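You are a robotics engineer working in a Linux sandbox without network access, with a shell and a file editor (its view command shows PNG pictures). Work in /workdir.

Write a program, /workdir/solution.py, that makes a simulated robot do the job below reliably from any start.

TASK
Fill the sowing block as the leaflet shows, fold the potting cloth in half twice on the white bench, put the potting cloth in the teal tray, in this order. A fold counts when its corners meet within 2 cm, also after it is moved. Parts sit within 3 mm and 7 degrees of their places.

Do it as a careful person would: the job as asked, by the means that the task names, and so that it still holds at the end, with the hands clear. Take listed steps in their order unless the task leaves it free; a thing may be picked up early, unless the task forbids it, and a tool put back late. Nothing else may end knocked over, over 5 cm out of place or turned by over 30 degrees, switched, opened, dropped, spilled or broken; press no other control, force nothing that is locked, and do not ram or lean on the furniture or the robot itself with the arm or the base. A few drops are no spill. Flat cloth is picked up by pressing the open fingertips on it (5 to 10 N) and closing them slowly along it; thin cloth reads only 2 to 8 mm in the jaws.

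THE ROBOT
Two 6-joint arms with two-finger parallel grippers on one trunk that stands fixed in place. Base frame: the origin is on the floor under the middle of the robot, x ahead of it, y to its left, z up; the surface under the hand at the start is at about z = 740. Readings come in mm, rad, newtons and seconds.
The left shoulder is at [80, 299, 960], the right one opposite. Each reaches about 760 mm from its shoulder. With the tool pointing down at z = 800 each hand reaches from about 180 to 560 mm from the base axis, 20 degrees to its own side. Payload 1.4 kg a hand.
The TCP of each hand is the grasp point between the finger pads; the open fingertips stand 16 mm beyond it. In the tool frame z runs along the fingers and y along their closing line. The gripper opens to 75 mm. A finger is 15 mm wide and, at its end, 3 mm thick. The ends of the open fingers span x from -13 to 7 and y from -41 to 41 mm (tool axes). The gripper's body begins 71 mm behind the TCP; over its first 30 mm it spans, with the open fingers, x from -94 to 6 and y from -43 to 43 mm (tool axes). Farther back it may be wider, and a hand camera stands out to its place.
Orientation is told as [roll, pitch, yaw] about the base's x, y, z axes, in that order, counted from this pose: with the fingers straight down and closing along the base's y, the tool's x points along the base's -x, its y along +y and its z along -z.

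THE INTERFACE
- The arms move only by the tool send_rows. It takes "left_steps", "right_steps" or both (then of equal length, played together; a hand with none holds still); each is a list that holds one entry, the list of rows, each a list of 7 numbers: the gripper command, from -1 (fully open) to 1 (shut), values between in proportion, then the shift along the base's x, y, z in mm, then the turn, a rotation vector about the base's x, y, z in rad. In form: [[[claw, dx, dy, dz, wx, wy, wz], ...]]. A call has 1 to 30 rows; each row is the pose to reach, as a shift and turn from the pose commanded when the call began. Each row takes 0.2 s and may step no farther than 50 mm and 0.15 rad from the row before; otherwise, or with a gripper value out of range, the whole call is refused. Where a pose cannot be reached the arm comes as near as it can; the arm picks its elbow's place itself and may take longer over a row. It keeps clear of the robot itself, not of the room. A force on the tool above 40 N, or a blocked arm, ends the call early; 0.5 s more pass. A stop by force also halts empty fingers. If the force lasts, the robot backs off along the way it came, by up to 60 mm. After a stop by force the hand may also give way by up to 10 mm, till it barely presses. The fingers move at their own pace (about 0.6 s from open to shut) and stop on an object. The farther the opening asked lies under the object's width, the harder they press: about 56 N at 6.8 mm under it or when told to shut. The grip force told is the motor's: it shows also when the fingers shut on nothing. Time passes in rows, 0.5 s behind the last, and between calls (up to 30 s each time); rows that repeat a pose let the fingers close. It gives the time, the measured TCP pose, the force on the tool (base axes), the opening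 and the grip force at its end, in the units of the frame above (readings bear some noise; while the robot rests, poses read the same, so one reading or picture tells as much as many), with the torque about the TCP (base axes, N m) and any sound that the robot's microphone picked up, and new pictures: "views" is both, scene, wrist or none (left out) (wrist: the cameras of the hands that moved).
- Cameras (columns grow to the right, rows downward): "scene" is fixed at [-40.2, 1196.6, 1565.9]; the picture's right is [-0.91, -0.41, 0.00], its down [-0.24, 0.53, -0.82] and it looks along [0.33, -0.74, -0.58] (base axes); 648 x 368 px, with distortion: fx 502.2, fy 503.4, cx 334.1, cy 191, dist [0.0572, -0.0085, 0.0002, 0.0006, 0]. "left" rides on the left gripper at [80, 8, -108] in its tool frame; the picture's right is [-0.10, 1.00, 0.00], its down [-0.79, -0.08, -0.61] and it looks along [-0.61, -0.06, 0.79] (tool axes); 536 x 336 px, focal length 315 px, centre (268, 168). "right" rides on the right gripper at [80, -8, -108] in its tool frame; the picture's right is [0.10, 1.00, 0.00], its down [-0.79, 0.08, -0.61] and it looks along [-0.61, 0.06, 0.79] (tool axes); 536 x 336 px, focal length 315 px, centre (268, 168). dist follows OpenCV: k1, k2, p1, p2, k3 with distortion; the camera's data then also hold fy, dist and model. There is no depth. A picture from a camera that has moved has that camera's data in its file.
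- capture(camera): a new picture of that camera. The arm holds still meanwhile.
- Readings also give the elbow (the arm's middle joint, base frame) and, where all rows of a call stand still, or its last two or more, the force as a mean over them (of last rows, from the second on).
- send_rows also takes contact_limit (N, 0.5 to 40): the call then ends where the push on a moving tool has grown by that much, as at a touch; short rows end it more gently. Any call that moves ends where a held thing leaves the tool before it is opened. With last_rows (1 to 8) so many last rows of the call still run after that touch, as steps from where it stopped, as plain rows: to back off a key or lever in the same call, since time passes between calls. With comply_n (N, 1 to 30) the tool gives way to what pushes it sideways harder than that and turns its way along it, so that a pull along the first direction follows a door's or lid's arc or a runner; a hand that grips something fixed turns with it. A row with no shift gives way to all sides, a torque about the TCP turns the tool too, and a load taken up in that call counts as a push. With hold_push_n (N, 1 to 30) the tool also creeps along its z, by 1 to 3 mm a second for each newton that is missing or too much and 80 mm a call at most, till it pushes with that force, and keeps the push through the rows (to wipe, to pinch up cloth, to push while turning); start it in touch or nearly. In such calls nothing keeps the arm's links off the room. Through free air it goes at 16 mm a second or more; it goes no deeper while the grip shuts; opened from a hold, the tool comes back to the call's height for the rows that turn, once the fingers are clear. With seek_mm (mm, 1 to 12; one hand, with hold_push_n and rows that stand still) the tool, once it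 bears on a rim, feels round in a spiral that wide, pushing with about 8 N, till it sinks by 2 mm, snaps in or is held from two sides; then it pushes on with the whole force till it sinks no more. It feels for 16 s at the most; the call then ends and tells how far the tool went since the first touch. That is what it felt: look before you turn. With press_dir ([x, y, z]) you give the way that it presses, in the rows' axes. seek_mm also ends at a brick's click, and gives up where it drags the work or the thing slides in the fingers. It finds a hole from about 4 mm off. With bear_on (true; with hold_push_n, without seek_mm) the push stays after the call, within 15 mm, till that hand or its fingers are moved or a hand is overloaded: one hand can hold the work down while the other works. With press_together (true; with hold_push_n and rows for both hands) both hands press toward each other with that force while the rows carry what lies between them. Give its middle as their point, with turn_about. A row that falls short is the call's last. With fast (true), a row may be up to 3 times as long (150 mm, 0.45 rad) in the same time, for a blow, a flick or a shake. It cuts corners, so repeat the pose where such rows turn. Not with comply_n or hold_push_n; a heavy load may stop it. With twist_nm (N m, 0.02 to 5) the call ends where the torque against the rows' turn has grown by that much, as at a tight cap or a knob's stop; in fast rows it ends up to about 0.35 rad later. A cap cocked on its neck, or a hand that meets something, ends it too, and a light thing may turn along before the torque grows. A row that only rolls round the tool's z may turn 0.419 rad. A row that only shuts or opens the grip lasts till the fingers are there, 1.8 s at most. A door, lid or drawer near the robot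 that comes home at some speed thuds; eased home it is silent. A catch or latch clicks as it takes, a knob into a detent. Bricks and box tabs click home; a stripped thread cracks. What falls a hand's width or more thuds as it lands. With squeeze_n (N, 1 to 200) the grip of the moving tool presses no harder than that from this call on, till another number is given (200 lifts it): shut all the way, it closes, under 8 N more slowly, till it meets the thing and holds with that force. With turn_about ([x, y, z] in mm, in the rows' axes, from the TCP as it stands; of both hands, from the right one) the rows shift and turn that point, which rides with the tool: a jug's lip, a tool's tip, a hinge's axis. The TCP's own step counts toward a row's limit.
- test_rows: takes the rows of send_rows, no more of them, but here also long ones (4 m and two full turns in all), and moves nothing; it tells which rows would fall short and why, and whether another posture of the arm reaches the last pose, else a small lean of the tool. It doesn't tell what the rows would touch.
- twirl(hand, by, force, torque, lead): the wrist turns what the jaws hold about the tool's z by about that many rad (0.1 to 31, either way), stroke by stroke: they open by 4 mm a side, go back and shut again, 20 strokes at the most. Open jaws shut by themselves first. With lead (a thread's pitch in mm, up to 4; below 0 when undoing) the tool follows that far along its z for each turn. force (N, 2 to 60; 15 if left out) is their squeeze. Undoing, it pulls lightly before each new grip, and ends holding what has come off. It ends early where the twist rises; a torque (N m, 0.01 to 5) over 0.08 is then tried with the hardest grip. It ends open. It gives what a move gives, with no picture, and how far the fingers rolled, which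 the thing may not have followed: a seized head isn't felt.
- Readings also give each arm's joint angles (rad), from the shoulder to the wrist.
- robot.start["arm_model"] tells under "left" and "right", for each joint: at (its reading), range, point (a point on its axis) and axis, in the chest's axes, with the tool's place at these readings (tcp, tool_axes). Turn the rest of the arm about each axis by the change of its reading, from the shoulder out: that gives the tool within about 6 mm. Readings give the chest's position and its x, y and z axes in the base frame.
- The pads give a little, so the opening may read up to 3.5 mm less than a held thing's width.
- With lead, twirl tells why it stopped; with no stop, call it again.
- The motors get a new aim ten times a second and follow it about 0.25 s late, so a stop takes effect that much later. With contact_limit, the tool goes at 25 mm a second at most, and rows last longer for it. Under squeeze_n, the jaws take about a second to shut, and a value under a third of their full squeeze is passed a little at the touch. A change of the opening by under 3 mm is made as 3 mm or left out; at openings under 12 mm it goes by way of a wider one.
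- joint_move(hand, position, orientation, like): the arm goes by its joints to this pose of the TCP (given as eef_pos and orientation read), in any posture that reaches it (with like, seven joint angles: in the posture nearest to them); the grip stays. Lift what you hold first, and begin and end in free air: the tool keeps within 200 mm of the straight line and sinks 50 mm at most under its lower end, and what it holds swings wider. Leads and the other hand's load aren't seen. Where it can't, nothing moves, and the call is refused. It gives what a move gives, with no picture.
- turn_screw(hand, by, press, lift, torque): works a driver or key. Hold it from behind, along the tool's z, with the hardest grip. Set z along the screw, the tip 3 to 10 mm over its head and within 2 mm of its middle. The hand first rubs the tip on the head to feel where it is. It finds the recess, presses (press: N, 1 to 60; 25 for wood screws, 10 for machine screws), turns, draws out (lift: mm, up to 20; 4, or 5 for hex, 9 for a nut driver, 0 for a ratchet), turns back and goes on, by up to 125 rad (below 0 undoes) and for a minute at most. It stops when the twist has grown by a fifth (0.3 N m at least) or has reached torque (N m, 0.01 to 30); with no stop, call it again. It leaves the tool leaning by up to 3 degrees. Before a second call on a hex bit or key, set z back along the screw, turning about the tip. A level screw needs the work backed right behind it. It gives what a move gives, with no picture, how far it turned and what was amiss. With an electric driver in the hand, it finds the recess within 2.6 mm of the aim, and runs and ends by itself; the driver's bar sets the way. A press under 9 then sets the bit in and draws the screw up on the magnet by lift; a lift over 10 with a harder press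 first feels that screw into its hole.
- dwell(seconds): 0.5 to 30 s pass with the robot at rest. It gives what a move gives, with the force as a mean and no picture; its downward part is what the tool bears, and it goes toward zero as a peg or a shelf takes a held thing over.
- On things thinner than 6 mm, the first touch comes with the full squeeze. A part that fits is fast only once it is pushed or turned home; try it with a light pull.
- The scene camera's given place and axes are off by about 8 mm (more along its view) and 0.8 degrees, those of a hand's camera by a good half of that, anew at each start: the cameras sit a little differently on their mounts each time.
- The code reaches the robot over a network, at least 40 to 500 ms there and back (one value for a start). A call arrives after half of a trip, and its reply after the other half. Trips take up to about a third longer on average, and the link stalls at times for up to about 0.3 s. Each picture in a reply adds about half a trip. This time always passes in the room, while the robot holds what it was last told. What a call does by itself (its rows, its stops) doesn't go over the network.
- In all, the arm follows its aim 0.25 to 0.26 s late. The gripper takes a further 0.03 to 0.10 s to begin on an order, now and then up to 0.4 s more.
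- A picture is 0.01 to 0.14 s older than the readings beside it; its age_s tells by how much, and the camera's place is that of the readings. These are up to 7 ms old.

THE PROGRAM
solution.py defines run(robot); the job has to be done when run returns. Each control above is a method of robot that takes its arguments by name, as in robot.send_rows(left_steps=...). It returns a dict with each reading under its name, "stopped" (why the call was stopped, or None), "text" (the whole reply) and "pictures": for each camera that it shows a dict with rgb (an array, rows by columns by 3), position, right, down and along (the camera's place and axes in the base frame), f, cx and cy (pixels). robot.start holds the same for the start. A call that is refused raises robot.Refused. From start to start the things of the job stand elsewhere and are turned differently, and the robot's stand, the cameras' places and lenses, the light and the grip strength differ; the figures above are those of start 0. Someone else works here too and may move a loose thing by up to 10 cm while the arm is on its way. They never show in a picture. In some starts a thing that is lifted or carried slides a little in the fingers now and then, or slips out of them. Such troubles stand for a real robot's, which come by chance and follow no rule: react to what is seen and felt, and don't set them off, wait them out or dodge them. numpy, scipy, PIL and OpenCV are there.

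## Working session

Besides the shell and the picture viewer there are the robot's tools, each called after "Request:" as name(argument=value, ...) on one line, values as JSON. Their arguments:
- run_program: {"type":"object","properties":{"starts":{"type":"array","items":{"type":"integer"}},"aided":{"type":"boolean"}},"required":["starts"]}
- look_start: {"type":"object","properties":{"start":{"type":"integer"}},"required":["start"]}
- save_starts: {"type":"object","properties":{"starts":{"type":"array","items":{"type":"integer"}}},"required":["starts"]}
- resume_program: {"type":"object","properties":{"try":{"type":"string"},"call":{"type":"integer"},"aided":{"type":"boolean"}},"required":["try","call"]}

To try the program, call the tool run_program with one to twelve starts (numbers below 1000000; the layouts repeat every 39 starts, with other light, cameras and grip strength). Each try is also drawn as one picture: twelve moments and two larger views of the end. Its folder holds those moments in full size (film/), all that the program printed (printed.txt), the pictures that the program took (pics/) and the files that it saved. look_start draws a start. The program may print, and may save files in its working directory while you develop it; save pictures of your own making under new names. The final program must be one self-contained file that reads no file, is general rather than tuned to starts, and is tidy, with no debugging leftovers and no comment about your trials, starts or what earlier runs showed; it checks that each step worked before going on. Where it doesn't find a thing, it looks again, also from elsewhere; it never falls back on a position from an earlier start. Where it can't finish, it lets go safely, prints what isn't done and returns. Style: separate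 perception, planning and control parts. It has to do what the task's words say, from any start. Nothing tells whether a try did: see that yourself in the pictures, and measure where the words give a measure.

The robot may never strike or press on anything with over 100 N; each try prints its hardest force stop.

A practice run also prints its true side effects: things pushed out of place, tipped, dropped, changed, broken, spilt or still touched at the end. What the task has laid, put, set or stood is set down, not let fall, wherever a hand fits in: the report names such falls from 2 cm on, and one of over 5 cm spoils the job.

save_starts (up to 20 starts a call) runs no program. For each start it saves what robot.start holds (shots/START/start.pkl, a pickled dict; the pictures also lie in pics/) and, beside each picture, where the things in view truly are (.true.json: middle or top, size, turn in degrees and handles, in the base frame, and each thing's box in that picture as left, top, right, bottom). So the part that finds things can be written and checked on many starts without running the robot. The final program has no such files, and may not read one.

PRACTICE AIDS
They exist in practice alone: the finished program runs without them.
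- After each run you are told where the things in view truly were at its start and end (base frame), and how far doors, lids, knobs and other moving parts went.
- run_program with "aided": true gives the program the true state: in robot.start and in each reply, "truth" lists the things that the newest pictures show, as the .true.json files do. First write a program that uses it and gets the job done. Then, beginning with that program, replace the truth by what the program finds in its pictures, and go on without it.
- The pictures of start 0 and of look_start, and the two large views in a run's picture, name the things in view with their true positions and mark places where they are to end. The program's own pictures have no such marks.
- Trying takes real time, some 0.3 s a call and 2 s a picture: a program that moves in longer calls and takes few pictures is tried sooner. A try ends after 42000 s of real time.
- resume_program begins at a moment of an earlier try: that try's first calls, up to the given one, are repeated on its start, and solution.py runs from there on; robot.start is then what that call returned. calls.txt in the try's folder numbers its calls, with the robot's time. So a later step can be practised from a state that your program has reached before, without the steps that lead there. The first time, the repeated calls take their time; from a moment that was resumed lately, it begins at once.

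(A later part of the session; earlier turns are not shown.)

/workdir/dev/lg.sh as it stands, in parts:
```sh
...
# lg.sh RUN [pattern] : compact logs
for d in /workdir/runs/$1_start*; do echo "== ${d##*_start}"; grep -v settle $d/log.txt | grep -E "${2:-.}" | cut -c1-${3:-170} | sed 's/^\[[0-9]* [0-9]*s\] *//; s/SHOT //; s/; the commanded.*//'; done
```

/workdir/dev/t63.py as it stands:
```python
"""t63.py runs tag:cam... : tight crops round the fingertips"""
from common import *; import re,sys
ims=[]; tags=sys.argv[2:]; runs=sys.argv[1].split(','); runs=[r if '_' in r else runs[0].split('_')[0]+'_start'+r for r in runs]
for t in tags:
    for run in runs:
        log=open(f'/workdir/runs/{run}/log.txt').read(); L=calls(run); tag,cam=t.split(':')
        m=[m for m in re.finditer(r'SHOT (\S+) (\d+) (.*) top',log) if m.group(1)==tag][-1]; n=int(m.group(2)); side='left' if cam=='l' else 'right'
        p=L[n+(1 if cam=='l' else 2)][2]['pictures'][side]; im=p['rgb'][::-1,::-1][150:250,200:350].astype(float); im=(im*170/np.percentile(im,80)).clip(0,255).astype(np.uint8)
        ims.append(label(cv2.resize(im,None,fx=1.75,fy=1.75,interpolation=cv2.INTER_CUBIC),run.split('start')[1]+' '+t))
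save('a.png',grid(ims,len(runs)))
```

Request:
run_program(starts=[16,55,172,211,250,12,13,6,23,2], aided=true)

```text
start 16: the program ran to its end; ended at 534 s after 352 calls; force stops 0; side effects: none; picture: runs/059_start16/film.png
truly, at the start (base frame, mm): sowing block middle [499.0, 247.0, 754.0], turned -96.0 degrees; red seed tube middle [197.0, 170.0, 769.0], turned -68.0 degrees; yellow seed tube middle [308.0, 392.0, 769.0], turned 50.0 degrees; blue seed tube middle [356.0, 390.0, 769.0], turned -172.0 degrees; green seed tube middle [210.0, 452.0, 769.0], turned -107.0 degrees; purple seed tube middle [184.0, 294.0, 769.0], turned -54.0 degrees; soil tamper middle [307.0, 143.0, 775.0], turned 129.0 degrees; dust blower middle [359.0, 301.0, 782.0], turned -43.0 degrees; leaf brush middle [221.0, 356.0, 781.0], turned 102.0 degrees; dropper bottle middle [277.0, 293.0, 780.0], turned -9.0 degrees; seedling dibber middle [312.0, 219.0, 784.0], turned -116.0 degrees; potting cloth middle [379.0, -95.0, 741.0], its own corners [[187.0, 54.0, 742.0], [221.0, -268.0, 741.0], [562.0, -238.0, 741.0], [528.0, 84.0, 741.0]], 100% lying open; white bench top [498.0, -50.0, 740.0], turned -90.0 degrees; teal tray top [497.0, -458.0, 744.0], turned -101.0 degrees
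truly, at the end (base frame, mm): sowing block middle [499.0, 247.0, 754.0], turned -96.0 degrees; red seed tube middle [197.0, 170.0, 769.0], turned -68.0 degrees; yellow seed tube middle [308.0, 392.0, 769.0], turned 50.0 degrees; blue seed tube middle [356.0, 390.0, 769.0], turned -172.0 degrees; green seed tube middle [210.0, 452.0, 769.0], turned -107.0 degrees; purple seed tube middle [184.0, 294.0, 769.0], turned -54.0 degrees; soil tamper middle [307.0, 143.0, 775.0], turned 129.0 degrees; dust blower middle [359.0, 301.0, 782.0], turned -43.0 degrees; leaf brush middle [221.0, 356.0, 781.0], turned 102.0 degrees; dropper bottle middle [277.0, 293.0, 780.0], turned -9.0 degrees; seedling dibber middle [312.0, 219.0, 784.0], turned -116.0 degrees; potting cloth middle [496.0, -461.0, 749.0], its own corners [[418.0, -386.0, 765.0], [420.0, -383.0, 745.0], [421.0, -382.0, 747.0], [429.0, -381.0, 763.0]], 27% lying open; white bench top [498.0, -50.0, 740.0], turned -90.0 degrees; teal tray top [497.0, -458.0, 744.0], turned -101.0 degrees; teal tray middle [497.0, -458.0, 752.0], turned -101.0 degrees; potted olive haworthia middle [763.0, -485.0, 787.0], turned -88.0 degrees

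start 55: the program ran to its end; ended at 478 s after 292 calls; force stops 0; side effects: none; picture: runs/059_start55/film.png
truly, at the start (base frame, mm): sowing block middle [499.0, 247.0, 754.0], turned -96.0 degrees; red seed tube middle [197.0, 170.0, 769.0], turned -68.0 degrees; yellow seed tube middle [308.0, 392.0, 769.0], turned 50.0 degrees; blue seed tube middle [356.0, 390.0, 769.0], turned -172.0 degrees; green seed tube middle [210.0, 452.0, 769.0], turned -107.0 degrees; purple seed tube middle [184.0, 294.0, 769.0], turned -54.0 degrees; soil tamper middle [307.0, 143.0, 775.0], turned 129.0 degrees; dust blower middle [359.0, 301.0, 782.0], turned -43.0 degrees; leaf brush middle [221.0, 356.0, 781.0], turned 102.0 degrees; dropper bottle middle [277.0, 293.0, 780.0], turned -9.0 degrees; seedling dibber middle [312.0, 219.0, 784.0], turned -116.0 degrees; potting cloth middle [379.0, -95.0, 741.0], its own corners [[187.0, 54.0, 742.0], [221.0, -268.0, 741.0], [562.0, -238.0, 741.0], [528.0, 84.0, 741.0]], 100% lying open; white bench top [498.0, -50.0, 740.0], turned -90.0 degrees; sowing leaflet middle [720.0, 210.0, 873.0], turned -87.0 degrees
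truly, at the end (base frame, mm): sowing block middle [499.0, 247.0, 754.0], turned -96.0 degrees; yellow seed tube middle [308.0, 392.0, 769.0], turned 50.0 degrees; blue seed tube middle [356.0, 390.0, 769.0], turned -172.0 degrees; green seed tube middle [210.0, 452.0, 769.0], turned -107.0 degrees; purple seed tube middle [184.0, 294.0, 769.0], turned -54.0 degrees; soil tamper middle [307.0, 143.0, 775.0], turned 129.0 degrees; dust blower middle [359.0, 301.0, 782.0], turned -43.0 degrees; leaf brush middle [221.0, 356.0, 781.0], turned 102.0 degrees; dropper bottle middle [277.0, 293.0, 780.0], turned -9.0 degrees; seedling dibber middle [312.0, 219.0, 784.0], turned -116.0 degrees; potting cloth middle [495.0, -462.0, 751.0], its own corners [[426.0, -393.0, 764.0], [427.0, -389.0, 745.0], [401.0, -409.0, 745.0], [438.0, -366.0, 757.0]], 28% lying open; white bench top [498.0, -50.0, 740.0], turned -90.0 degrees; teal tray top [497.0, -458.0, 744.0], turned -101.0 degrees; teal tray middle [497.0, -458.0, 752.0], turned -101.0 degrees; potted olive haworthia middle [763.0, -485.0, 787.0], turned -88.0 degrees; potted blunt-leaved haworthia middle [778.0, -390.0, 778.0], turned -95.0 degrees

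start 172: the program ran to its end; ended at 544 s after 295 calls; force stops 0; side effects: none; picture: runs/059_start172/film.png
truly, at the start (base frame, mm): sowing block middle [499.0, 247.0, 754.0], turned -96.0 degrees; red seed tube middle [197.0, 170.0, 769.0], turned -68.0 degrees; yellow seed tube middle [308.0, 392.0, 769.0], turned 50.0 degrees; blue seed tube middle [356.0, 390.0, 769.0], turned -172.0 degrees; green seed tube middle [210.0, 452.0, 769.0], turned -107.0 degrees; purple seed tube middle [184.0, 294.0, 769.0], turned -54.0 degrees; soil tamper middle [307.0, 143.0, 775.0], turned 129.0 degrees; dust blower middle [359.0, 301.0, 782.0], turned -43.0 degrees; leaf brush middle [221.0, 356.0, 781.0], turned 102.0 degrees; dropper bottle middle [277.0, 293.0, 780.0], turned -9.0 degrees; seedling dibber middle [312.0, 219.0, 784.0], turned -116.0 degrees; potting cloth middle [379.0, -95.0, 741.0], its own corners [[187.0, 54.0, 742.0], [221.0, -268.0, 741.0], [562.0, -238.0, 741.0], [528.0, 84.0, 741.0]], 100% lying open; white bench top [498.0, -50.0, 740.0], turned -90.0 degrees; sowing leaflet middle [720.0, 210.0, 873.0], turned -87.0 degrees
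truly, at the end (base frame, mm): sowing block middle [499.0, 247.0, 754.0], turned -96.0 degrees; red seed tube middle [197.0, 170.0, 769.0], turned -68.0 degrees; yellow seed tube middle [308.0, 392.0, 769.0], turned 50.0 degrees; blue seed tube middle [356.0, 390.0, 769.0], turned -172.0 degrees; green seed tube middle [210.0, 452.0, 769.0], turned -107.0 degrees; purple seed tube middle [184.0, 294.0, 769.0], turned -54.0 degrees; soil tamper middle [307.0, 143.0, 775.0], turned 129.0 degrees; dust blower middle [359.0, 301.0, 782.0], turned -43.0 degrees; leaf brush middle [221.0, 356.0, 781.0], turned 102.0 degrees; dropper bottle middle [277.0, 293.0, 780.0], turned -9.0 degrees; seedling dibber middle [312.0, 219.0, 784.0], turned -116.0 degrees; potting cloth middle [500.0, -461.0, 750.0], its own corners [[421.0, -391.0, 757.0], [434.0, -382.0, 745.0], [420.0, -379.0, 745.0], [450.0, -366.0, 767.0]], 28% lying open; white bench top [498.0, -50.0, 740.0], turned -90.0 degrees; teal tray top [497.0, -458.0, 744.0], turned -101.0 degrees; teal tray middle [497.0, -458.0, 752.0], turned -101.0 degrees; potted olive haworthia middle [763.0, -485.0, 787.0], turned -88.0 degrees

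start 211: the program ran to its end; ended at 637 s after 430 calls; force stops 0; side effects: none; picture: runs/059_start211/film.png
truly, at the start (base frame, mm): sowing block middle [499.0, 247.0, 754.0], turned -96.0 degrees; red seed tube middle [197.0, 170.0, 769.0], turned -68.0 degrees; yellow seed tube middle [308.0, 392.0, 769.0], turned 50.0 degrees; blue seed tube middle [356.0, 390.0, 769.0], turned -172.0 degrees; green seed tube middle [210.0, 452.0, 769.0], turned -107.0 degrees; purple seed tube middle [184.0, 294.0, 769.0], turned -54.0 degrees; soil tamper middle [307.0, 143.0, 775.0], turned 129.0 degrees; dust blower middle [359.0, 301.0, 782.0], turned -43.0 degrees; leaf brush middle [221.0, 356.0, 781.0], turned 102.0 degrees; dropper bottle middle [277.0, 293.0, 780.0], turned -9.0 degrees; seedling dibber middle [312.0, 219.0, 784.0], turned -116.0 degrees; potting cloth middle [379.0, -95.0, 741.0], its own corners [[187.0, 54.0, 742.0], [221.0, -268.0, 741.0], [562.0, -238.0, 741.0], [528.0, 84.0, 741.0]], 100% lying open; white bench top [498.0, -50.0, 740.0], turned -90.0 degrees
truly, at the end (base frame, mm): sowing block middle [499.0, 247.0, 754.0], turned -96.0 degrees; yellow seed tube middle [308.0, 392.0, 769.0], turned 50.0 degrees; blue seed tube middle [356.0, 390.0, 769.0], turned -172.0 degrees; green seed tube middle [210.0, 452.0, 769.0], turned -107.0 degrees; purple seed tube middle [184.0, 294.0, 769.0], turned -54.0 degrees; dust blower middle [359.0, 301.0, 782.0], turned -43.0 degrees; leaf brush middle [221.0, 356.0, 781.0], turned 102.0 degrees; dropper bottle middle [277.0, 293.0, 780.0], turned -9.0 degrees; seedling dibber middle [312.0, 219.0, 784.0], turned -116.0 degrees; potting cloth middle [495.0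, -459.0, 749.0], its own corners [[401.0, -372.0, 745.0], [432.0, -385.0, 745.0], [433.0, -385.0, 747.0], [459.0, -353.0, 760.0]], 31% lying open; white bench top [498.0, -50.0, 740.0], turned -90.0 degrees; teal tray top [497.0, -458.0, 744.0], turned -101.0 degrees; teal tray middle [497.0, -458.0, 752.0], turned -101.0 degrees; potted olive haworthia middle [763.0, -485.0, 787.0], turned -88.0 degrees; potted blunt-leaved haworthia middle [778.0, -390.0, 778.0], turned -95.0 degrees; potted sparse haworthia middle [778.0, -580.0, 782.0], turned -81.0 degrees

start 250: the program ran to its end; ended at 792 s after 484 calls; force stops 0; side effects: none; picture: runs/059_start250/film.png
truly, at the start (base frame, mm): sowing block middle [499.0, 247.0, 754.0], turned -96.0 degrees; red seed tube middle [197.0, 170.0, 769.0], turned -68.0 degrees; yellow seed tube middle [308.0, 392.0, 769.0], turned 50.0 degrees; blue seed tube middle [356.0, 390.0, 769.0], turned -172.0 degrees; green seed tube middle [210.0, 452.0, 769.0], turned -107.0 degrees; purple seed tube middle [184.0, 294.0, 769.0], turned -54.0 degrees; soil tamper middle [307.0, 143.0, 775.0], turned 129.0 degrees; dust blower middle [359.0, 301.0, 782.0], turned -43.0 degrees; leaf brush middle [221.0, 356.0, 781.0], turned 102.0 degrees; dropper bottle middle [277.0, 293.0, 780.0], turned -9.0 degrees; seedling dibber middle [312.0, 219.0, 784.0], turned -116.0 degrees; potting cloth middle [379.0, -95.0, 741.0], its own corners [[187.0, 54.0, 742.0], [221.0, -268.0, 741.0], [562.0, -238.0, 741.0], [528.0, 84.0, 741.0]], 100% lying open; white bench top [498.0, -50.0, 740.0], turned -90.0 degrees; sowing leaflet middle [720.0, 210.0, 873.0], turned -87.0 degrees
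truly, at the end (base frame, mm): sowing block middle [499.0, 247.0, 754.0], turned -96.0 degrees; red seed tube middle [197.0, 170.0, 769.0], turned -68.0 degrees; yellow seed tube middle [308.0, 392.0, 769.0], turned 50.0 degrees; blue seed tube middle [356.0, 390.0, 769.0], turned -172.0 degrees; green seed tube middle [210.0, 452.0, 769.0], turned -107.0 degrees; purple seed tube middle [184.0, 294.0, 769.0], turned -54.0 degrees; soil tamper middle [307.0, 143.0, 775.0], turned 129.0 degrees; dust blower middle [359.0, 301.0, 782.0], turned -43.0 degrees; leaf brush middle [221.0, 356.0, 781.0], turned 102.0 degrees; dropper bottle middle [277.0, 293.0, 780.0], turned -9.0 degrees; seedling dibber middle [312.0, 219.0, 784.0], turned -116.0 degrees; potting cloth middle [416.0, -175.0, 745.0], its own corners [[288.0, -89.0, 744.0], [573.0, -104.0, 741.0], [572.0, -103.0, 742.0], [286.0, -97.0, 758.0]], 46% lying open; white bench top [498.0, -50.0, 740.0], turned -90.0 degrees; teal tray top [497.0, -458.0, 744.0], turned -101.0 degrees

start 12: the program ran to its end; ended at 408 s after 265 calls; force stops 0; side effects: none; picture: runs/059_start12/film.png
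truly, at the start (base frame, mm): sowing block middle [676.0, 299.0, 754.0], turned -73.0 degrees; red seed tube middle [481.0, 439.0, 769.0], turned 110.0 degrees; yellow seed tube middle [379.0, 232.0, 769.0], turned 161.0 degrees; blue seed tube middle [474.0, 162.0, 769.0], turned 109.0 degrees; green seed tube middle [332.0, 110.0, 769.0], turned 102.0 degrees; purple seed tube middle [336.0, 291.0, 769.0], turned 71.0 degrees; soil tamper middle [529.0, 166.0, 775.0], turned 84.0 degrees; dust blower middle [478.0, 251.0, 782.0], turned -126.0 degrees; leaf brush middle [537.0, 346.0, 781.0], turned -121.0 degrees; dropper bottle middle [431.0, 111.0, 780.0], turned -172.0 degrees; seedling dibber middle [367.0, 346.0, 784.0], turned 129.0 degrees; potting cloth middle [532.0, -103.0, 741.0], its own corners [[341.0, 47.0, 742.0], [373.0, -275.0, 741.0], [714.0, -247.0, 741.0], [682.0, 75.0, 741.0]], 100% lying open; white bench top [648.0, -50.0, 740.0], turned -90.0 degrees; teal tray top [624.0, -404.0, 744.0], turned -89.0 degrees
truly, at the end (base frame, mm): sowing block middle [676.0, 299.0, 754.0], turned -73.0 degrees; red seed tube middle [481.0, 439.0, 769.0], turned 110.0 degrees; blue seed tube middle [474.0, 162.0, 769.0], turned 109.0 degrees; purple seed tube middle [336.0, 291.0, 769.0], turned 71.0 degrees; soil tamper middle [529.0, 166.0, 775.0], turned 84.0 degrees; dust blower middle [478.0, 251.0, 782.0], turned -126.0 degrees; leaf brush middle [537.0, 346.0, 781.0], turned -121.0 degrees; seedling dibber middle [367.0, 346.0, 784.0], turned 129.0 degrees; potting cloth middle [627.0, -400.0, 749.0], its own corners [[547.0, -320.0, 754.0], [554.0, -321.0, 745.0], [552.0, -320.0, 747.0], [561.0, -315.0, 758.0]], 27% lying open; white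 bench top [648.0, -50.0, 740.0], turned -90.0 degrees; teal tray top [624.0, -404.0, 744.0], turned -89.0 degrees; teal tray middle [624.0, -404.0, 752.0], turned -89.0 degrees; potted blunt-leaved haworthia middle [928.0, -390.0, 778.0], turned -95.0 degrees; potted olive haworthia middle [913.0, -485.0, 787.0], turned -88.0 degrees; black point tile middle [351.0, 856.0, 766.0], turned -90.0 degrees

start 13: the program ran to its end; ended at 691 s after 356 calls; force stops 0; side effects: none; picture: runs/059_start13/film.png
truly, at the start (base frame, mm): sowing block middle [623.0, 280.0, 754.0], turned -88.0 degrees; red seed tube middle [672.0, 474.0, 769.0], turned 107.0 degrees; yellow seed tube middle [474.0, 239.0, 769.0], turned 177.0 degrees; blue seed tube middle [526.0, 207.0, 769.0], turned 41.0 degrees; green seed tube middle [496.0, 316.0, 769.0], turned -158.0 degrees; purple seed tube middle [453.0, 480.0, 769.0], turned 36.0 degrees; soil tamper middle [341.0, 192.0, 775.0], turned -159.0 degrees; dust blower middle [434.0, 379.0, 782.0], turned -24.0 degrees; leaf brush middle [400.0, 163.0, 781.0], turned -118.0 degrees; dropper bottle middle [465.0, 160.0, 780.0], turned 138.0 degrees; seedling dibber middle [386.0, 468.0, 784.0], turned -163.0 degrees; potting cloth middle [562.0, -51.0, 741.0], its own corners [[371.0, 99.0, 742.0], [403.0, -223.0, 741.0], [744.0, -195.0, 741.0], [712.0, 127.0, 741.0]], 100% lying open; white bench top [648.0, 0.0, 740.0], turned -90.0 degrees; teal tray top [611.0, -352.0, 744.0], turned -95.0 degrees
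truly, at the end (base frame, mm): sowing block middle [623.0, 280.0, 754.0], turned -88.0 degrees; red seed tube middle [672.0, 474.0, 769.0], turned 107.0 degrees; yellow seed tube middle [474.0, 239.0, 769.0], turned 177.0 degrees; blue seed tube middle [526.0, 207.0, 769.0], turned 41.0 degrees; green seed tube middle [496.0, 316.0, 769.0], turned -158.0 degrees; purple seed tube middle [453.0, 480.0, 769.0], turned 36.0 degrees; soil tamper middle [341.0, 192.0, 775.0], turned -159.0 degrees; dust blower middle [434.0, 379.0, 782.0], turned -24.0 degrees; leaf brush middle [400.0, 163.0, 781.0], turned -118.0 degrees; dropper bottle middle [465.0, 160.0, 780.0], turned 138.0 degrees; seedling dibber middle [386.0, 468.0, 784.0], turned -163.0 degrees; potting cloth middle [612.0, -359.0, 750.0], its own corners [[524.0, -296.0, 760.0], [546.0, -279.0, 745.0], [535.0, -285.0, 746.0], [540.0, -278.0, 763.0]], 26% lying open; white bench top [648.0, 0.0, 740.0], turned -90.0 degrees; teal tray top [611.0, -352.0, 744.0], turned -95.0 degrees; teal tray middle [611.0, -352.0, 752.0], turned -95.0 degrees

start 6: the program ran to its end; ended at 554 s after 348 calls; force stops 0; side effects: none; picture: runs/059_start6/film.png
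truly, at the start (base frame, mm): sowing block middle [507.0, 291.0, 754.0], turned 82.0 degrees; red seed tube middle [374.0, 280.0, 769.0], turned -150.0 degrees; yellow seed tube middle [202.0, 419.0, 769.0], turned -90.0 degrees; blue seed tube middle [238.0, 252.0, 769.0], turned 122.0 degrees; green seed tube middle [447.0, 540.0, 769.0], turned 35.0 degrees; purple seed tube middle [292.0, 488.0, 769.0], turned -60.0 degrees; soil tamper middle [458.0, 467.0, 775.0], turned 24.0 degrees; dust blower middle [205.0, 484.0, 782.0], turned 3.0 degrees; leaf brush middle [390.0, 346.0, 781.0], turned -120.0 degrees; dropper bottle middle [319.0, 289.0, 780.0], turned 119.0 degrees; seedling dibber middle [331.0, 183.0, 784.0], turned -120.0 degrees; potting cloth middle [368.0, -44.0, 741.0], its own corners [[191.0, 123.0, 742.0], [193.0, -200.0, 741.0], [536.0, -204.0, 741.0], [534.0, 119.0, 741.0]], 100% lying open; white bench top [498.0, 0.0, 740.0], turned -90.0 degrees; teal tray top [467.0, -382.0, 744.0], turned -116.0 degrees
truly, at the end (base frame, mm): sowing block middle [507.0, 291.0, 754.0], turned 82.0 degrees; red seed tube middle [374.0, 280.0, 769.0], turned -150.0 degrees; yellow seed tube middle [202.0, 419.0, 769.0], turned -90.0 degrees; blue seed tube middle [238.0, 252.0, 769.0], turned 122.0 degrees; green seed tube middle [447.0, 540.0, 769.0], turned 35.0 degrees; purple seed tube middle [292.0, 488.0, 769.0], turned -60.0 degrees; soil tamper middle [458.0, 467.0, 775.0], turned 24.0 degrees; dust blower middle [205.0, 484.0, 782.0], turned 3.0 degrees; leaf brush middle [390.0, 346.0, 781.0], turned -120.0 degrees; dropper bottle middle [319.0, 289.0, 780.0], turned 119.0 degrees; seedling dibber middle [331.0, 183.0, 784.0], turned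 -120.0 degrees; potting cloth middle [461.0, -385.0, 750.0], its own corners [[400.0, -288.0, 757.0], [423.0, -299.0, 745.0], [401.0, -309.0, 745.0], [421.0, -268.0, 760.0]], 29% lying open; teal tray top [467.0, -382.0, 744.0], turned -116.0 degrees; teal tray middle [467.0, -382.0, 752.0], turned -116.0 degrees; potted olive haworthia middle [763.0, -435.0, 787.0], turned -88.0 degrees; potted blunt-leaved haworthia middle [778.0, -340.0, 778.0], turned -95.0 degrees

start 23: the program ran to its end; ended at 453 s after 264 calls; force stops 0; side effects: none; picture: runs/059_start23/film.png
truly, at the start (base frame, mm): sowing block middle [634.0, 317.0, 754.0], turned -136.0 degrees; red seed tube middle [496.0, 102.0, 769.0], turned 103.0 degrees; yellow seed tube middle [463.0, 477.0, 769.0], turned 175.0 degrees; blue seed tube middle [445.0, 114.0, 769.0], turned -31.0 degrees; green seed tube middle [361.0, 245.0, 769.0], turned -168.0 degrees; purple seed tube middle [336.0, 317.0, 769.0], turned -143.0 degrees; soil tamper middle [465.0, 384.0, 775.0], turned 179.0 degrees; dust blower middle [400.0, 183.0, 782.0], turned -84.0 degrees; leaf brush middle [358.0, 111.0, 781.0], turned 102.0 degrees; dropper bottle middle [421.0, 236.0, 780.0], turned -96.0 degrees; seedling dibber middle [405.0, 337.0, 784.0], turned 12.0 degrees; potting cloth middle [574.0, -100.0, 741.0], its own corners [[385.0, 53.0, 742.0], [412.0, -269.0, 741.0], [754.0, -246.0, 741.0], [727.0, 76.0, 741.0]], 100% lying open; white bench top [648.0, -50.0, 740.0], turned -90.0 degrees; teal tray top [640.0, -447.0, 744.0], turned -96.0 degrees
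truly, at the end (base frame, mm): sowing block middle [634.0, 317.0, 754.0], turned -136.0 degrees; red seed tube middle [496.0, 102.0, 769.0], turned 103.0 degrees; yellow seed tube middle [463.0, 477.0, 769.0], turned 175.0 degrees; soil tamper middle [465.0, 384.0, 775.0], turned 179.0 degrees; dropper bottle middle [421.0, 236.0, 780.0], turned -96.0 degrees; seedling dibber middle [405.0, 337.0, 784.0], turned 12.0 degrees; potting cloth middle [643.0, -447.0, 749.0], its own corners [[571.0, -359.0, 761.0], [577.0, -362.0, 745.0], [577.0, -360.0, 747.0], [586.0, -356.0, 757.0]], 27% lying open; white bench top [648.0, -50.0, 740.0], turned -90.0 degrees; teal tray top [640.0, -448.0, 744.0], turned -96.0 degrees; teal tray middle [640.0, -448.0, 752.0], turned -96.0 degrees; black point tile middle [351.0, 856.0, 766.0], turned -90.0 degrees

start 2: the program ran to its end; ended at 508 s after 325 calls; force stops 0; side effects: none; picture: runs/059_start2/film.png
truly, at the start (base frame, mm): sowing block middle [602.0, 335.0, 754.0], turned -88.0 degrees; red seed tube middle [461.0, 261.0, 769.0], turned 18.0 degrees; yellow seed tube middle [381.0, 247.0, 769.0], turned -112.0 degrees; blue seed tube middle [480.0, 395.0, 769.0], turned -179.0 degrees; green seed tube middle [518.0, 515.0, 769.0], turned -113.0 degrees; purple seed tube middle [424.0, 319.0, 769.0], turned -180.0 degrees; soil tamper middle [424.0, 428.0, 775.0], turned -5.0 degrees; dust blower middle [399.0, 518.0, 782.0], turned 89.0 degrees; leaf brush middle [368.0, 426.0, 781.0], turned -34.0 degrees; dropper bottle middle [464.0, 210.0, 780.0], turned 21.0 degrees; seedling dibber middle [325.0, 114.0, 784.0], turned -52.0 degrees; potting cloth middle [538.0, 19.0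, 741.0], its own corners [[355.0, 180.0, 742.0], [369.0, -144.0, 741.0], [712.0, -135.0, 741.0], [698.0, 189.0, 741.0]], 100% lying open; white bench top [648.0, 50.0, 740.0], turned -90.0 degrees; teal tray top [562.0, -343.0, 744.0], turned -69.0 degrees
truly, at the end (base frame, mm): sowing block middle [602.0, 335.0, 754.0], turned -88.0 degrees; red seed tube middle [461.0, 261.0, 769.0], turned 18.0 degrees; yellow seed tube middle [381.0, 247.0, 769.0], turned -112.0 degrees; blue seed tube middle [480.0, 395.0, 769.0], turned -179.0 degrees; green seed tube middle [518.0, 515.0, 769.0], turned -113.0 degrees; purple seed tube middle [424.0, 319.0, 769.0], turned -180.0 degrees; soil tamper middle [424.0, 428.0, 775.0], turned -5.0 degrees; dust blower middle [399.0, 518.0, 782.0], turned 89.0 degrees; leaf brush middle [368.0, 426.0, 781.0], turned -34.0 degrees; dropper bottle middle [464.0, 210.0, 780.0], turned 21.0 degrees; potting cloth middle [567.0, -344.0, 748.0], its own corners [[464.0, -303.0, 764.0], [468.0, -304.0, 745.0], [468.0, -302.0, 746.0], [473.0, -294.0, 763.0]], 27% lying open; white bench top [648.0, 50.0, 740.0], turned -90.0 degrees; teal tray top [563.0, -343.0, 744.0], turned -69.0 degrees; teal tray middle [563.0, -343.0, 752.0], turned -69.0 degrees; potted olive haworthia middle [913.0, -385.0, 787.0], turned -88.0 degrees; potted blunt-leaved haworthia middle [928.0, -290.0, 778.0], turned -95.0 degrees
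```

```bash
cd /workdir; python3 dev/sp.py 059 fold,tray; for d in runs/059_start*; do echo "== ${d##*_start}" $(grep -E "RESULT S|FAILED|STOP|pinch |\] (haul|flip) |unmoved|Failure" $d/log.txt | sed -E 's/^\[[0-9]* [0-9]*s\] *//; s/; the commanded.*//; s/RESULT ([SP]) (slid|fold|tray) ([0-9]*) at ([-0-9 ]*)\|.*/\1\2 \3 (\4)/; s/(haul|flip) ([0-9.inf]*) .*/\1\2/; s/unmoved/u/; s/pinch /p/; s/ +/ /g; s/,//g' | cut -c1-60 | tr '\n' ';' | cut -c1-620); done
```

```text
2    g3.9/0.0 | g3.9/0.0 | g3.9/0.0 | g3.9/4.4 | fold 23/16 11,-4,16 13,-7,15 -1,0,-2 | G2.9 | tray 21/13 0,4,18 6,-7,17 -2,1,-1
6    g2.9/0.0 | g2.9/0.0 | g2.9/0.0 | g3.5/2.1 | g3.5/3.1 | fold 77/75 -22,-8,6 53,-12,21 19,-15,0 | G7.3 | tray 48/46 19,8,12 45,-4,15 17,-17,0
12   g4.0/2.0 | g4.0/3.1 | fold 18/15 5,-5,6 11,-10,9 -1,-3,-2 | G3.0 | tray 16/15 0,5,7 6,-9,11 -1,-2,-2
13   g4.2/1.9 | g4.2/0.0 | g4.2/0.0 | g3.2/3.5 | fold 45/45 -24,-1,18 20,-9,14 9,-11,-2 | G3.8 | tray 32/28 -12,10,14 7,-4,17 7,-10,-1
16   g4.3/0.0 | g4.3/0.0 | g4.3/0.0 | g4.6/2.4 | g4.6/3.5 | fold 22/13 1,-3,18 9,-10,16 0,0,-2 | G3.8 | tray 20/12 -4,3,18 2,-8,16 -1,1,-2
23   g5.0/4.3 | fold 17/13 7,2,8 8,-8,9 -2,0,-2 | G4.0 | tray 17/15 0,6,14 6,-8,10 -2,0,-2
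55   g3.0/2.5 | g3.0/2.0 | g3.0/2.0 | fold 76/75 9,-38,14 60,-45,12 27,-20,0 | G3.0 | tray 58/57 16,-25,19 44,-36,12 20,-26,0
172  g4.2/4.2 | g2.7/4.2 | g1.9/4.2 | fold 48/45 9,-15,11 29,-34,15 10,-14,0 | G8.7 | tray 40/38 -12,-2,12 16,-28,22 -2,-14,0
211  g5.5/0.0 | g5.5/0.0 | g5.5/0.0 | g3.5/0.0 | g3.5/0.0 | g3.5/0.0 | g2.1/2.1 | g2.4/3.4 | g2.7/3.4 | fold 49/44 25,10,-1 26,-34,22 3,1,-2 | G8.1 | tray 63/61 9,33,-2 35,-22,13 0,1,-2
250  g4.4/0.0 | g4.4/0.0 | g4.4/0.7 | g3.7/1.8 | g3.7/0.0 | g3.7/0.0
== 12 u 0 32;p[2.3 2.3];Sfold 8 (382 -78 3 );flipinf;u 0 14;Sslid 7 (497 -58 85 );flip0.3;u 0 36;p[5.9 4.9];p[3.1];haul9.4;u 0 24;haul0.1;u 1 16;
== 13 u 0 13;u 0 34;STOP stopped in row 10 (left hand): the held thing left the ;p[2.1 2.1];Sfold 7 (388 -33 3 );flipinf;u 0 13;Sslid 7 (506 -61 88 );flip0.3;u 0 36;p[4.4 6.5];p[4.4 5.6];p[0.0];p[0.0];flip2.5;u 0 16;Sslid 15 (495 -74 89 );flip0.3;u 1 37;p[3.4 3.9];haul10.7;u 1 24;haul0.2;u 0 19;
== 16 u 0 31;p[2.2 2.2];Sfold 7 (374 -140 4 );flipinf;u 0 10;Sslid 7 (327 -115 83 );flip7.2;u 0 14;Sslid 8 (460 -172 89 );flip0.4;u 0 35;STOP stopped in row 11 (right hand): the held thing left the;p[4.6 0.0];p[0.0];p[0.0];flip0.3;u 1 35;p[4.6 2.4];p[3.5];haul9.0;u 0 19;haul0.1;u 1 18;
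== 172 u 0 25;p[2.3 2.7];Sfold 7 (377 -136 6 );flipinf;u 0 8;Sslid 7 (325 -113 83 );flip7.2;u 0 13;Sslid 7 (464 -174 89 );flip0.4;u 0 31;p[8.4 4.2];p[4.6 4.2];p[2.7];p[1.9];haul8.3;u 0 17;haul0.2;u 1 20;
== 2 u 0 30;p[2.1 2.1];Sfold 7 (384 -63 2 );flipinf;u 0 15;Sslid 7 (498 -40 81 );flip1.2;u 0 18;Sslid 7 (507 -62 92 );flip0.3;u 0 38;p[6.0 0.0];p[0.0];p[0.0];flip0.3;u 2 36;p[8.6 8.8];p[6.0 7.5];p[6.0 4.7];haul11.3;u 0 25;haul0.1;u 1 17;
== 211 u 0 33;p[2.2 2.2];Sfold 7 (379 -139 5 );flipinf;u 0 9;Sslid 7 (325 -120 82 );flip7.2;u 0 9;Sslid 7 (470 -173 87 );flip0.5;u 0 33;p[7.6 0.0];p[6.4 0.0];p[5.7 0.0];p[0.0];p[1.5];flip0.5;u 1 34;p[3.5 0.0];p[0.0];p[0.0];flip0.6;u 4 33;p[2.1 2.1];p[2.4 3.4];p[2.7];STOP ["right(row 10: the arm would meet the robot's body; sh;haul10.1;u 0 20;haul0.0;u 0 18;
== 23 u 0 9;u 0 31;p[2.5 2.2];Sfold 8 (381 -85 1 );flipinf;u 0 14;Sslid 8 (505 -43 89 );flip0.3;u 0 31;p[6.8 5.0];p[6.5 5.0];p[6.5 5.0];haul10.4;u 0 17;haul0.2;u 1 17;
== 250 u 0 33;p[2.3 2.3];Sfold 7 (378 -139 5 );flipinf;u 0 13;Sslid 7 (444 -124 77 );flip0.4;u 0 36;p[6.7 0.0];p[4.6 0.0];p[0.0];p[0.5];flipinf;u 0 14;Sslid 9 (432 -171 91 );flip0.3;u 1 36;p[3.9 2.1];p[0.0];p[0.0];flip0.3;u 13 38;flip0.3;u 13 37;flip0.3;u 13 37;flip0.4;u 13 38;RESULT FAILED F.run(); raise Failure("the hands do not get hold of the once folded;<run_path>.Failure: the hands do not get hold of the once fo;
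== 55 u 0 31;p[2.0 2.2];Sfold 6 (376 -134 5 );flipinf;u 0 10;Sslid 6 (324 -114 82 );flip7.2;u 0 9;Sslid 5 (474 -176 86 );flip0.5;u 0 33;p[3.0 4.8];p[4.2];p[2.2];haul10.7;u 1 18;haul0.2;u 1 19;
== 6 u 0 35;p[2.2 2.0];Sfold 9 (378 -57 2 );flipinf;u 0 10;Sslid 8 (317 -49 84 );flip7.2;u 0 16;Sslid 7 (481 -131 90 );flip0.3;u 0 34;p[11.3 0.0];p[2.9 0.0];p[0.0];p[0.0];flip0.3;u 1 34;p[6.0 2.2];p[8.7];p[3.4];haul9.3;u 0 19;haul0.0;u 0 20;
```

```bash
cd /workdir; sed -n 1,28p dev/cm.py | cut -c1-330; sed -n 80,104p dev/cm.py | cut -c1-330; cat dev/x6.py | cut -c1-420; python3 dev/t63.py 057_start16,55,94,133,172 press:r pinched:r 2>&1 | tail -1
```

```text
def first_fold(site, rigs, cloth, shifts=(-3, -3), reach=(126, -134), leans=(20, 20)):
    spots = apply(cloth.frame, [[shifts[0], reach[0], 0], [shifts[1], reach[1], 0]])
    fold = Fold(site, rigs, spots, np.array([-1, -1]), (48, 48), cloth.frame[:3, 0], Cloth.OPEN.half)
    liked = np.r_[max(site.edge + 30, 320), -60, np.array([0, 12, 12, 12, 12, 0, 0, 0, 0, *leans]) * DEG]
    return fold, fold.plan(liked, np.r_[20, 70, np.array([6, 6, 6, 8, 8, 10, 10, 10, 10, 8, 8]) * DEG], 3 * DEG)

def face_tool(tips, angles, facing, gap=0.0):
    """angles: heading of the closing line, lean toward it, tilt; tips: the first finger's."""
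    leaning = about(2, angles[..., 0]) @ about(1, -angles[..., 1]); last = about(1, np.pi - angles[..., 2]) if facing else about(1, np.pi) @ about(2, angles[..., 2])
    return Hand.on_tips(tips + leaning[..., 0] * np.asarray(gap)[..., None] / 2, leaning @ about(2, (facing or 1) * np.pi / 2) @ last)

def hands_apart(a, ga, b, gb):
    A, B = Hand.balls(ga)[:-1], Hand.balls(gb)[:-1]
    return room_between((apply(a, A[:, :3]), A[:, 3]), (apply(b, B[:, :3]), B[:, 3]))

class Flip:
    """left hand at the open corner, right hand at the tube"""
    FACINGS = (-1, 1)
    def __init__(s, site, rigs, corner, width, yaw, v):
        s.site, s.rigs, s.v, s.ends, s.yaw, s.width = site, rigs, v, None, yaw, width
        s.K = frame_at(corner, yaw); s.gaps = (v['G'], v['GT']); s.ys = (-v['side'], v['inset'] - width); s.firsts = (v['over'] + 1.2, v['along'])
        s.legs = [f + g for f, g in zip(s.firsts, s.gaps)]
    def angles(s, values, hand, weights):
        return np.asarray(weights) @ values[..., 9 * hand:9 * hand + 9].reshape(values.shape[:-1] + (3, 3)) + [s.yaw, 0, 0]
    def closing(s, values, h, gaps):
        gaps = np.asarray(gaps, float); an = s.angles(values, h, [[1, 0, 0]] * len(gaps)); an[..., 1] += np.arctan((s.v['d'], s.v['dT'])[h] / np.maximum(gaps, s.v['gmin']))
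        return face_tool(apply(s.K, np.c_[s.legs[h] + s.v['extra'] * (1 - gaps / s.gaps[h]), s.ys[h] + 0 * gaps, 2 + 0 * gaps]), an, s.FACINGS[h], -gaps)
    def pinch(s, values):
def classic(F, v):
    b = F.body; L, R = b.arms; goal = np.array([*v['goal'][:2], (v['goal'][2] + 90) * DEG])
    for attempt in range(4):
        miss = place_of(F.cloth.frame) - goal
        if abs(wrap(miss[2])) < 10 * DEG and np.abs(miss[:2]).max() < 18: break
        F.slide(goal, [12, 12, 5 * DEG])
    flip, strain = flip_for(F, v, corners(F)[0]); x = flip.values; say('RESULT plan %.1f' % strain, flip.tell())
    if strain > 3: return
    fmt = lambda P: ' '.join(ints(p).replace(' ', ',') for p in P); rel = lambda fr, idx: fmt(apply(np.linalg.inv(fr), corners(F)[idx])); near, far = [0, 3], [1, 2]; flat = rel(flip.K, [0, 3, 1, 2])
    pinch = dict(zip(b.arms, flip.pinch(x))); F.hover({a: p[:2] for a, p in pinch.items()}, flip.gaps)
    press = Press(b, {a: p[2] for a, p in pinch.items()}, v['F1'] or v['F']); SHOT('press')
    def tips():
        t = apply(np.linalg.inv(flip.K), apply(L.pose, [[5.9, k * (L.gap / 2 + 1.2), 16] for k in (1, -1)])); t = t[np.argsort(t[:, 0])]; return 'A %.1f,%.1f,%.1f B %.1f,%.1f' % (*t[0], t[1, 0], t[1, 2])
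    tools = {a: (lambda g, h=h: flip.closing(x, h, g)) for h, a in enumerate(b.arms)}; at = tips()
    if v['F1']: drift_pinch(press, tools, {a: g - 11. for a, g in zip(b.arms, flip.gaps)}); press.force = v['F']; press.bear(v['F'], rest=1)
    drift_pinch(press, tools, {a: g - 18. for a, g in zip(b.arms, flip.gaps)}); SHOT('beak'); say('RESULT press', at, '|', tips(), rel(flip.K, [0, 3, 1, 2]))
    drift_pinch(press, tools, dict.fromkeys(b.arms, 0.))
    for _ in range(2):
        jam = [a for a in b.arms if a.gap > 6.3]
        if not jam: break
        say('RESULT jam', L.gap, R.gap); drift_pinch(press, tools, {a: 24. * (a in jam) for a in b.arms}); drift_pinch(press, tools, dict.fromkeys(b.arms, 0.))
    press.ease()
    go = lambda sh, ends=None, **k: b.follow_all(dict(zip(b.arms, flip.carry(x, sh, ends))), 20, **k)
    go([0.15], touching=True, rest=1); SHOT('pinched'); say('RESULT flat', flat, 'pinched', L.gap, R.gap, rel(flip.K, [0, 3, 1, 2]))
    if min(L.gap, R.gap) < .7: return
D=dict
V={16:D(),55:D(G=42),94:D(G=47),133:D(F1=4,d=1.8,F=18),172:D(F1=4,d=1.8,F=18,G=47),211:D(d=1,F=12),250:D(d=2.2,F=22),11:D(F1=3,d=2,F=20),12:D(d=2,F=22,G=47,side=20),13:D(side=20)}
```

```bash
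cd /workdir; grep -n "GT=" dev/cm.py | cut -c1-420; for r in 053 054 055 056 057; do echo "-- $r $(grep -o "GT=[0-9.]*, *along=[-0-9.]*\|inset=[0-9]*\|dT=[-0-9.]*" runs/${r}_start16/solution.py | sort -u | tr '\n' ' ')"; for d in runs/${r}_start*; do echo -n "${d##*_start}:"; grep -E "RESULT (jam|flat)" $d/log.txt | sed -E 's/.*RESULT jam ([0-9.]*) ([0-9.]*)/J\1\/\2/; s/.*pinched ([0-9.]*) ([0-9.]*).*/\1\/\2/' | tr '\n' ' '; done; echo; done; grep -h "RESULT plan" runs/057_start{16,12,13}/log.txt | cut -c1-150
```

```text
74:BASE = dict(F1=0, G=44, over=-4, d=1.6, dT=0, gmin=12, side=17, along=6, GT=40, inset=13, F=16, extra=4, tilts=(22, 12), lean=30, slack=8, H=170, short=-10, open=30, lean2=5, hz=12, front=10, pat=(1, 3), FP=15, T=0, goal=(527, -106, 0))
-- 053 inset=13 
11:2.1/3.1 12:2.5/3.2 13:2.5/4.3 133:2.2/3.0 16:2.4/4.3 172:3.0/4.2 211:2.7/3.4 250:2.3/5.1 55:2.0/9.0 94:3.5/4.8 
-- 054 dT=0 inset=13 
11:3.9/4.4 12:13:7.2/4.3 133:3.0/4.0 16:4.1/4.1 172:3.8/4.2 211:2.1/4.1 250:4.4/3.9 55:3.0/4.5 94:4.8/2.2 
-- 055 GT=36,along=5 GT=40,along=-4 GT=46,along=10 dT=0 dT=2.8 inset=13 
11:4.4/5.2 12:8.1/10.7 13:1.2/1.8 133:2.8/4.0 16:4.3/4.6 172:7.2/4.2 211:5.2/4.9 250:2.8/3.0 55:2.2/5.0 94:4.5/6.1 
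-- 056 dT=0 inset=13 
11:3.1/3.1 12:2.3/1.8 13:2.9/1.9 133:3.0/0.0 16:2.7/1.9 172:2.3/1.9 211:2.4/0.0 250:2.3/1.8 55:2.5/2.0 94:4.2/1.9 
-- 057 dT=0 inset=13 
11:4.2/4.4 12:J3.2/7.5 3.1/4.9 13:4.2/4.4 133:J7.2/5.0 J7.8/5.0 3.8/4.5 16:J4.9/8.9 J4.9/9.7 4.3/8.9 172:J7.6/4.6 J6.5/4.6 3.0/4.2 211:3.4/4.2 250:J7.6/4.8 3.7/4.6 55:J9.8/6.2 J10.2/6.2 3.5/4.2 94:2.9/4.8 
[106 175s] RESULT plan 0.4 0 0 28 3 -10 26 5 -22 29 0 0 15 -2 -2 16 0 -30 14 -87 
[114 180s] RESULT plan 0.4 1 0 26 -3 -1 27 2 -22 30 0 0 17 0 -11 17 1 -27 18 -91 
[149 290s] RESULT plan 0.2 0 0 27 -1 -5 25 3 -22 29 0 0 15 -2 -13 16 1 -27 15 -80 
```

```bash
cd /workdir; sed -i 's/if m.group(1)==tag\]\[-1\]/if m.group(1)==tag][int(__import__("os").environ.get("N",-1))]/' dev/t63.py; N=0 python3 dev/t63.py 058_start11,12,13,14,16,36 press:r pinched:r pinched:l; cp view/a.png view/b.png;  N=0 python3 dev/t63.py 059_start16,2,6,12,23,172 press:r pinched:r; python3 -c "
import cv2,numpy as np
cv2.imwrite('view/a.png',np.vstack([cv2.imread('view/b.png'),cv2.imread('view/a.png')]))"
```

```text
(no output)
```

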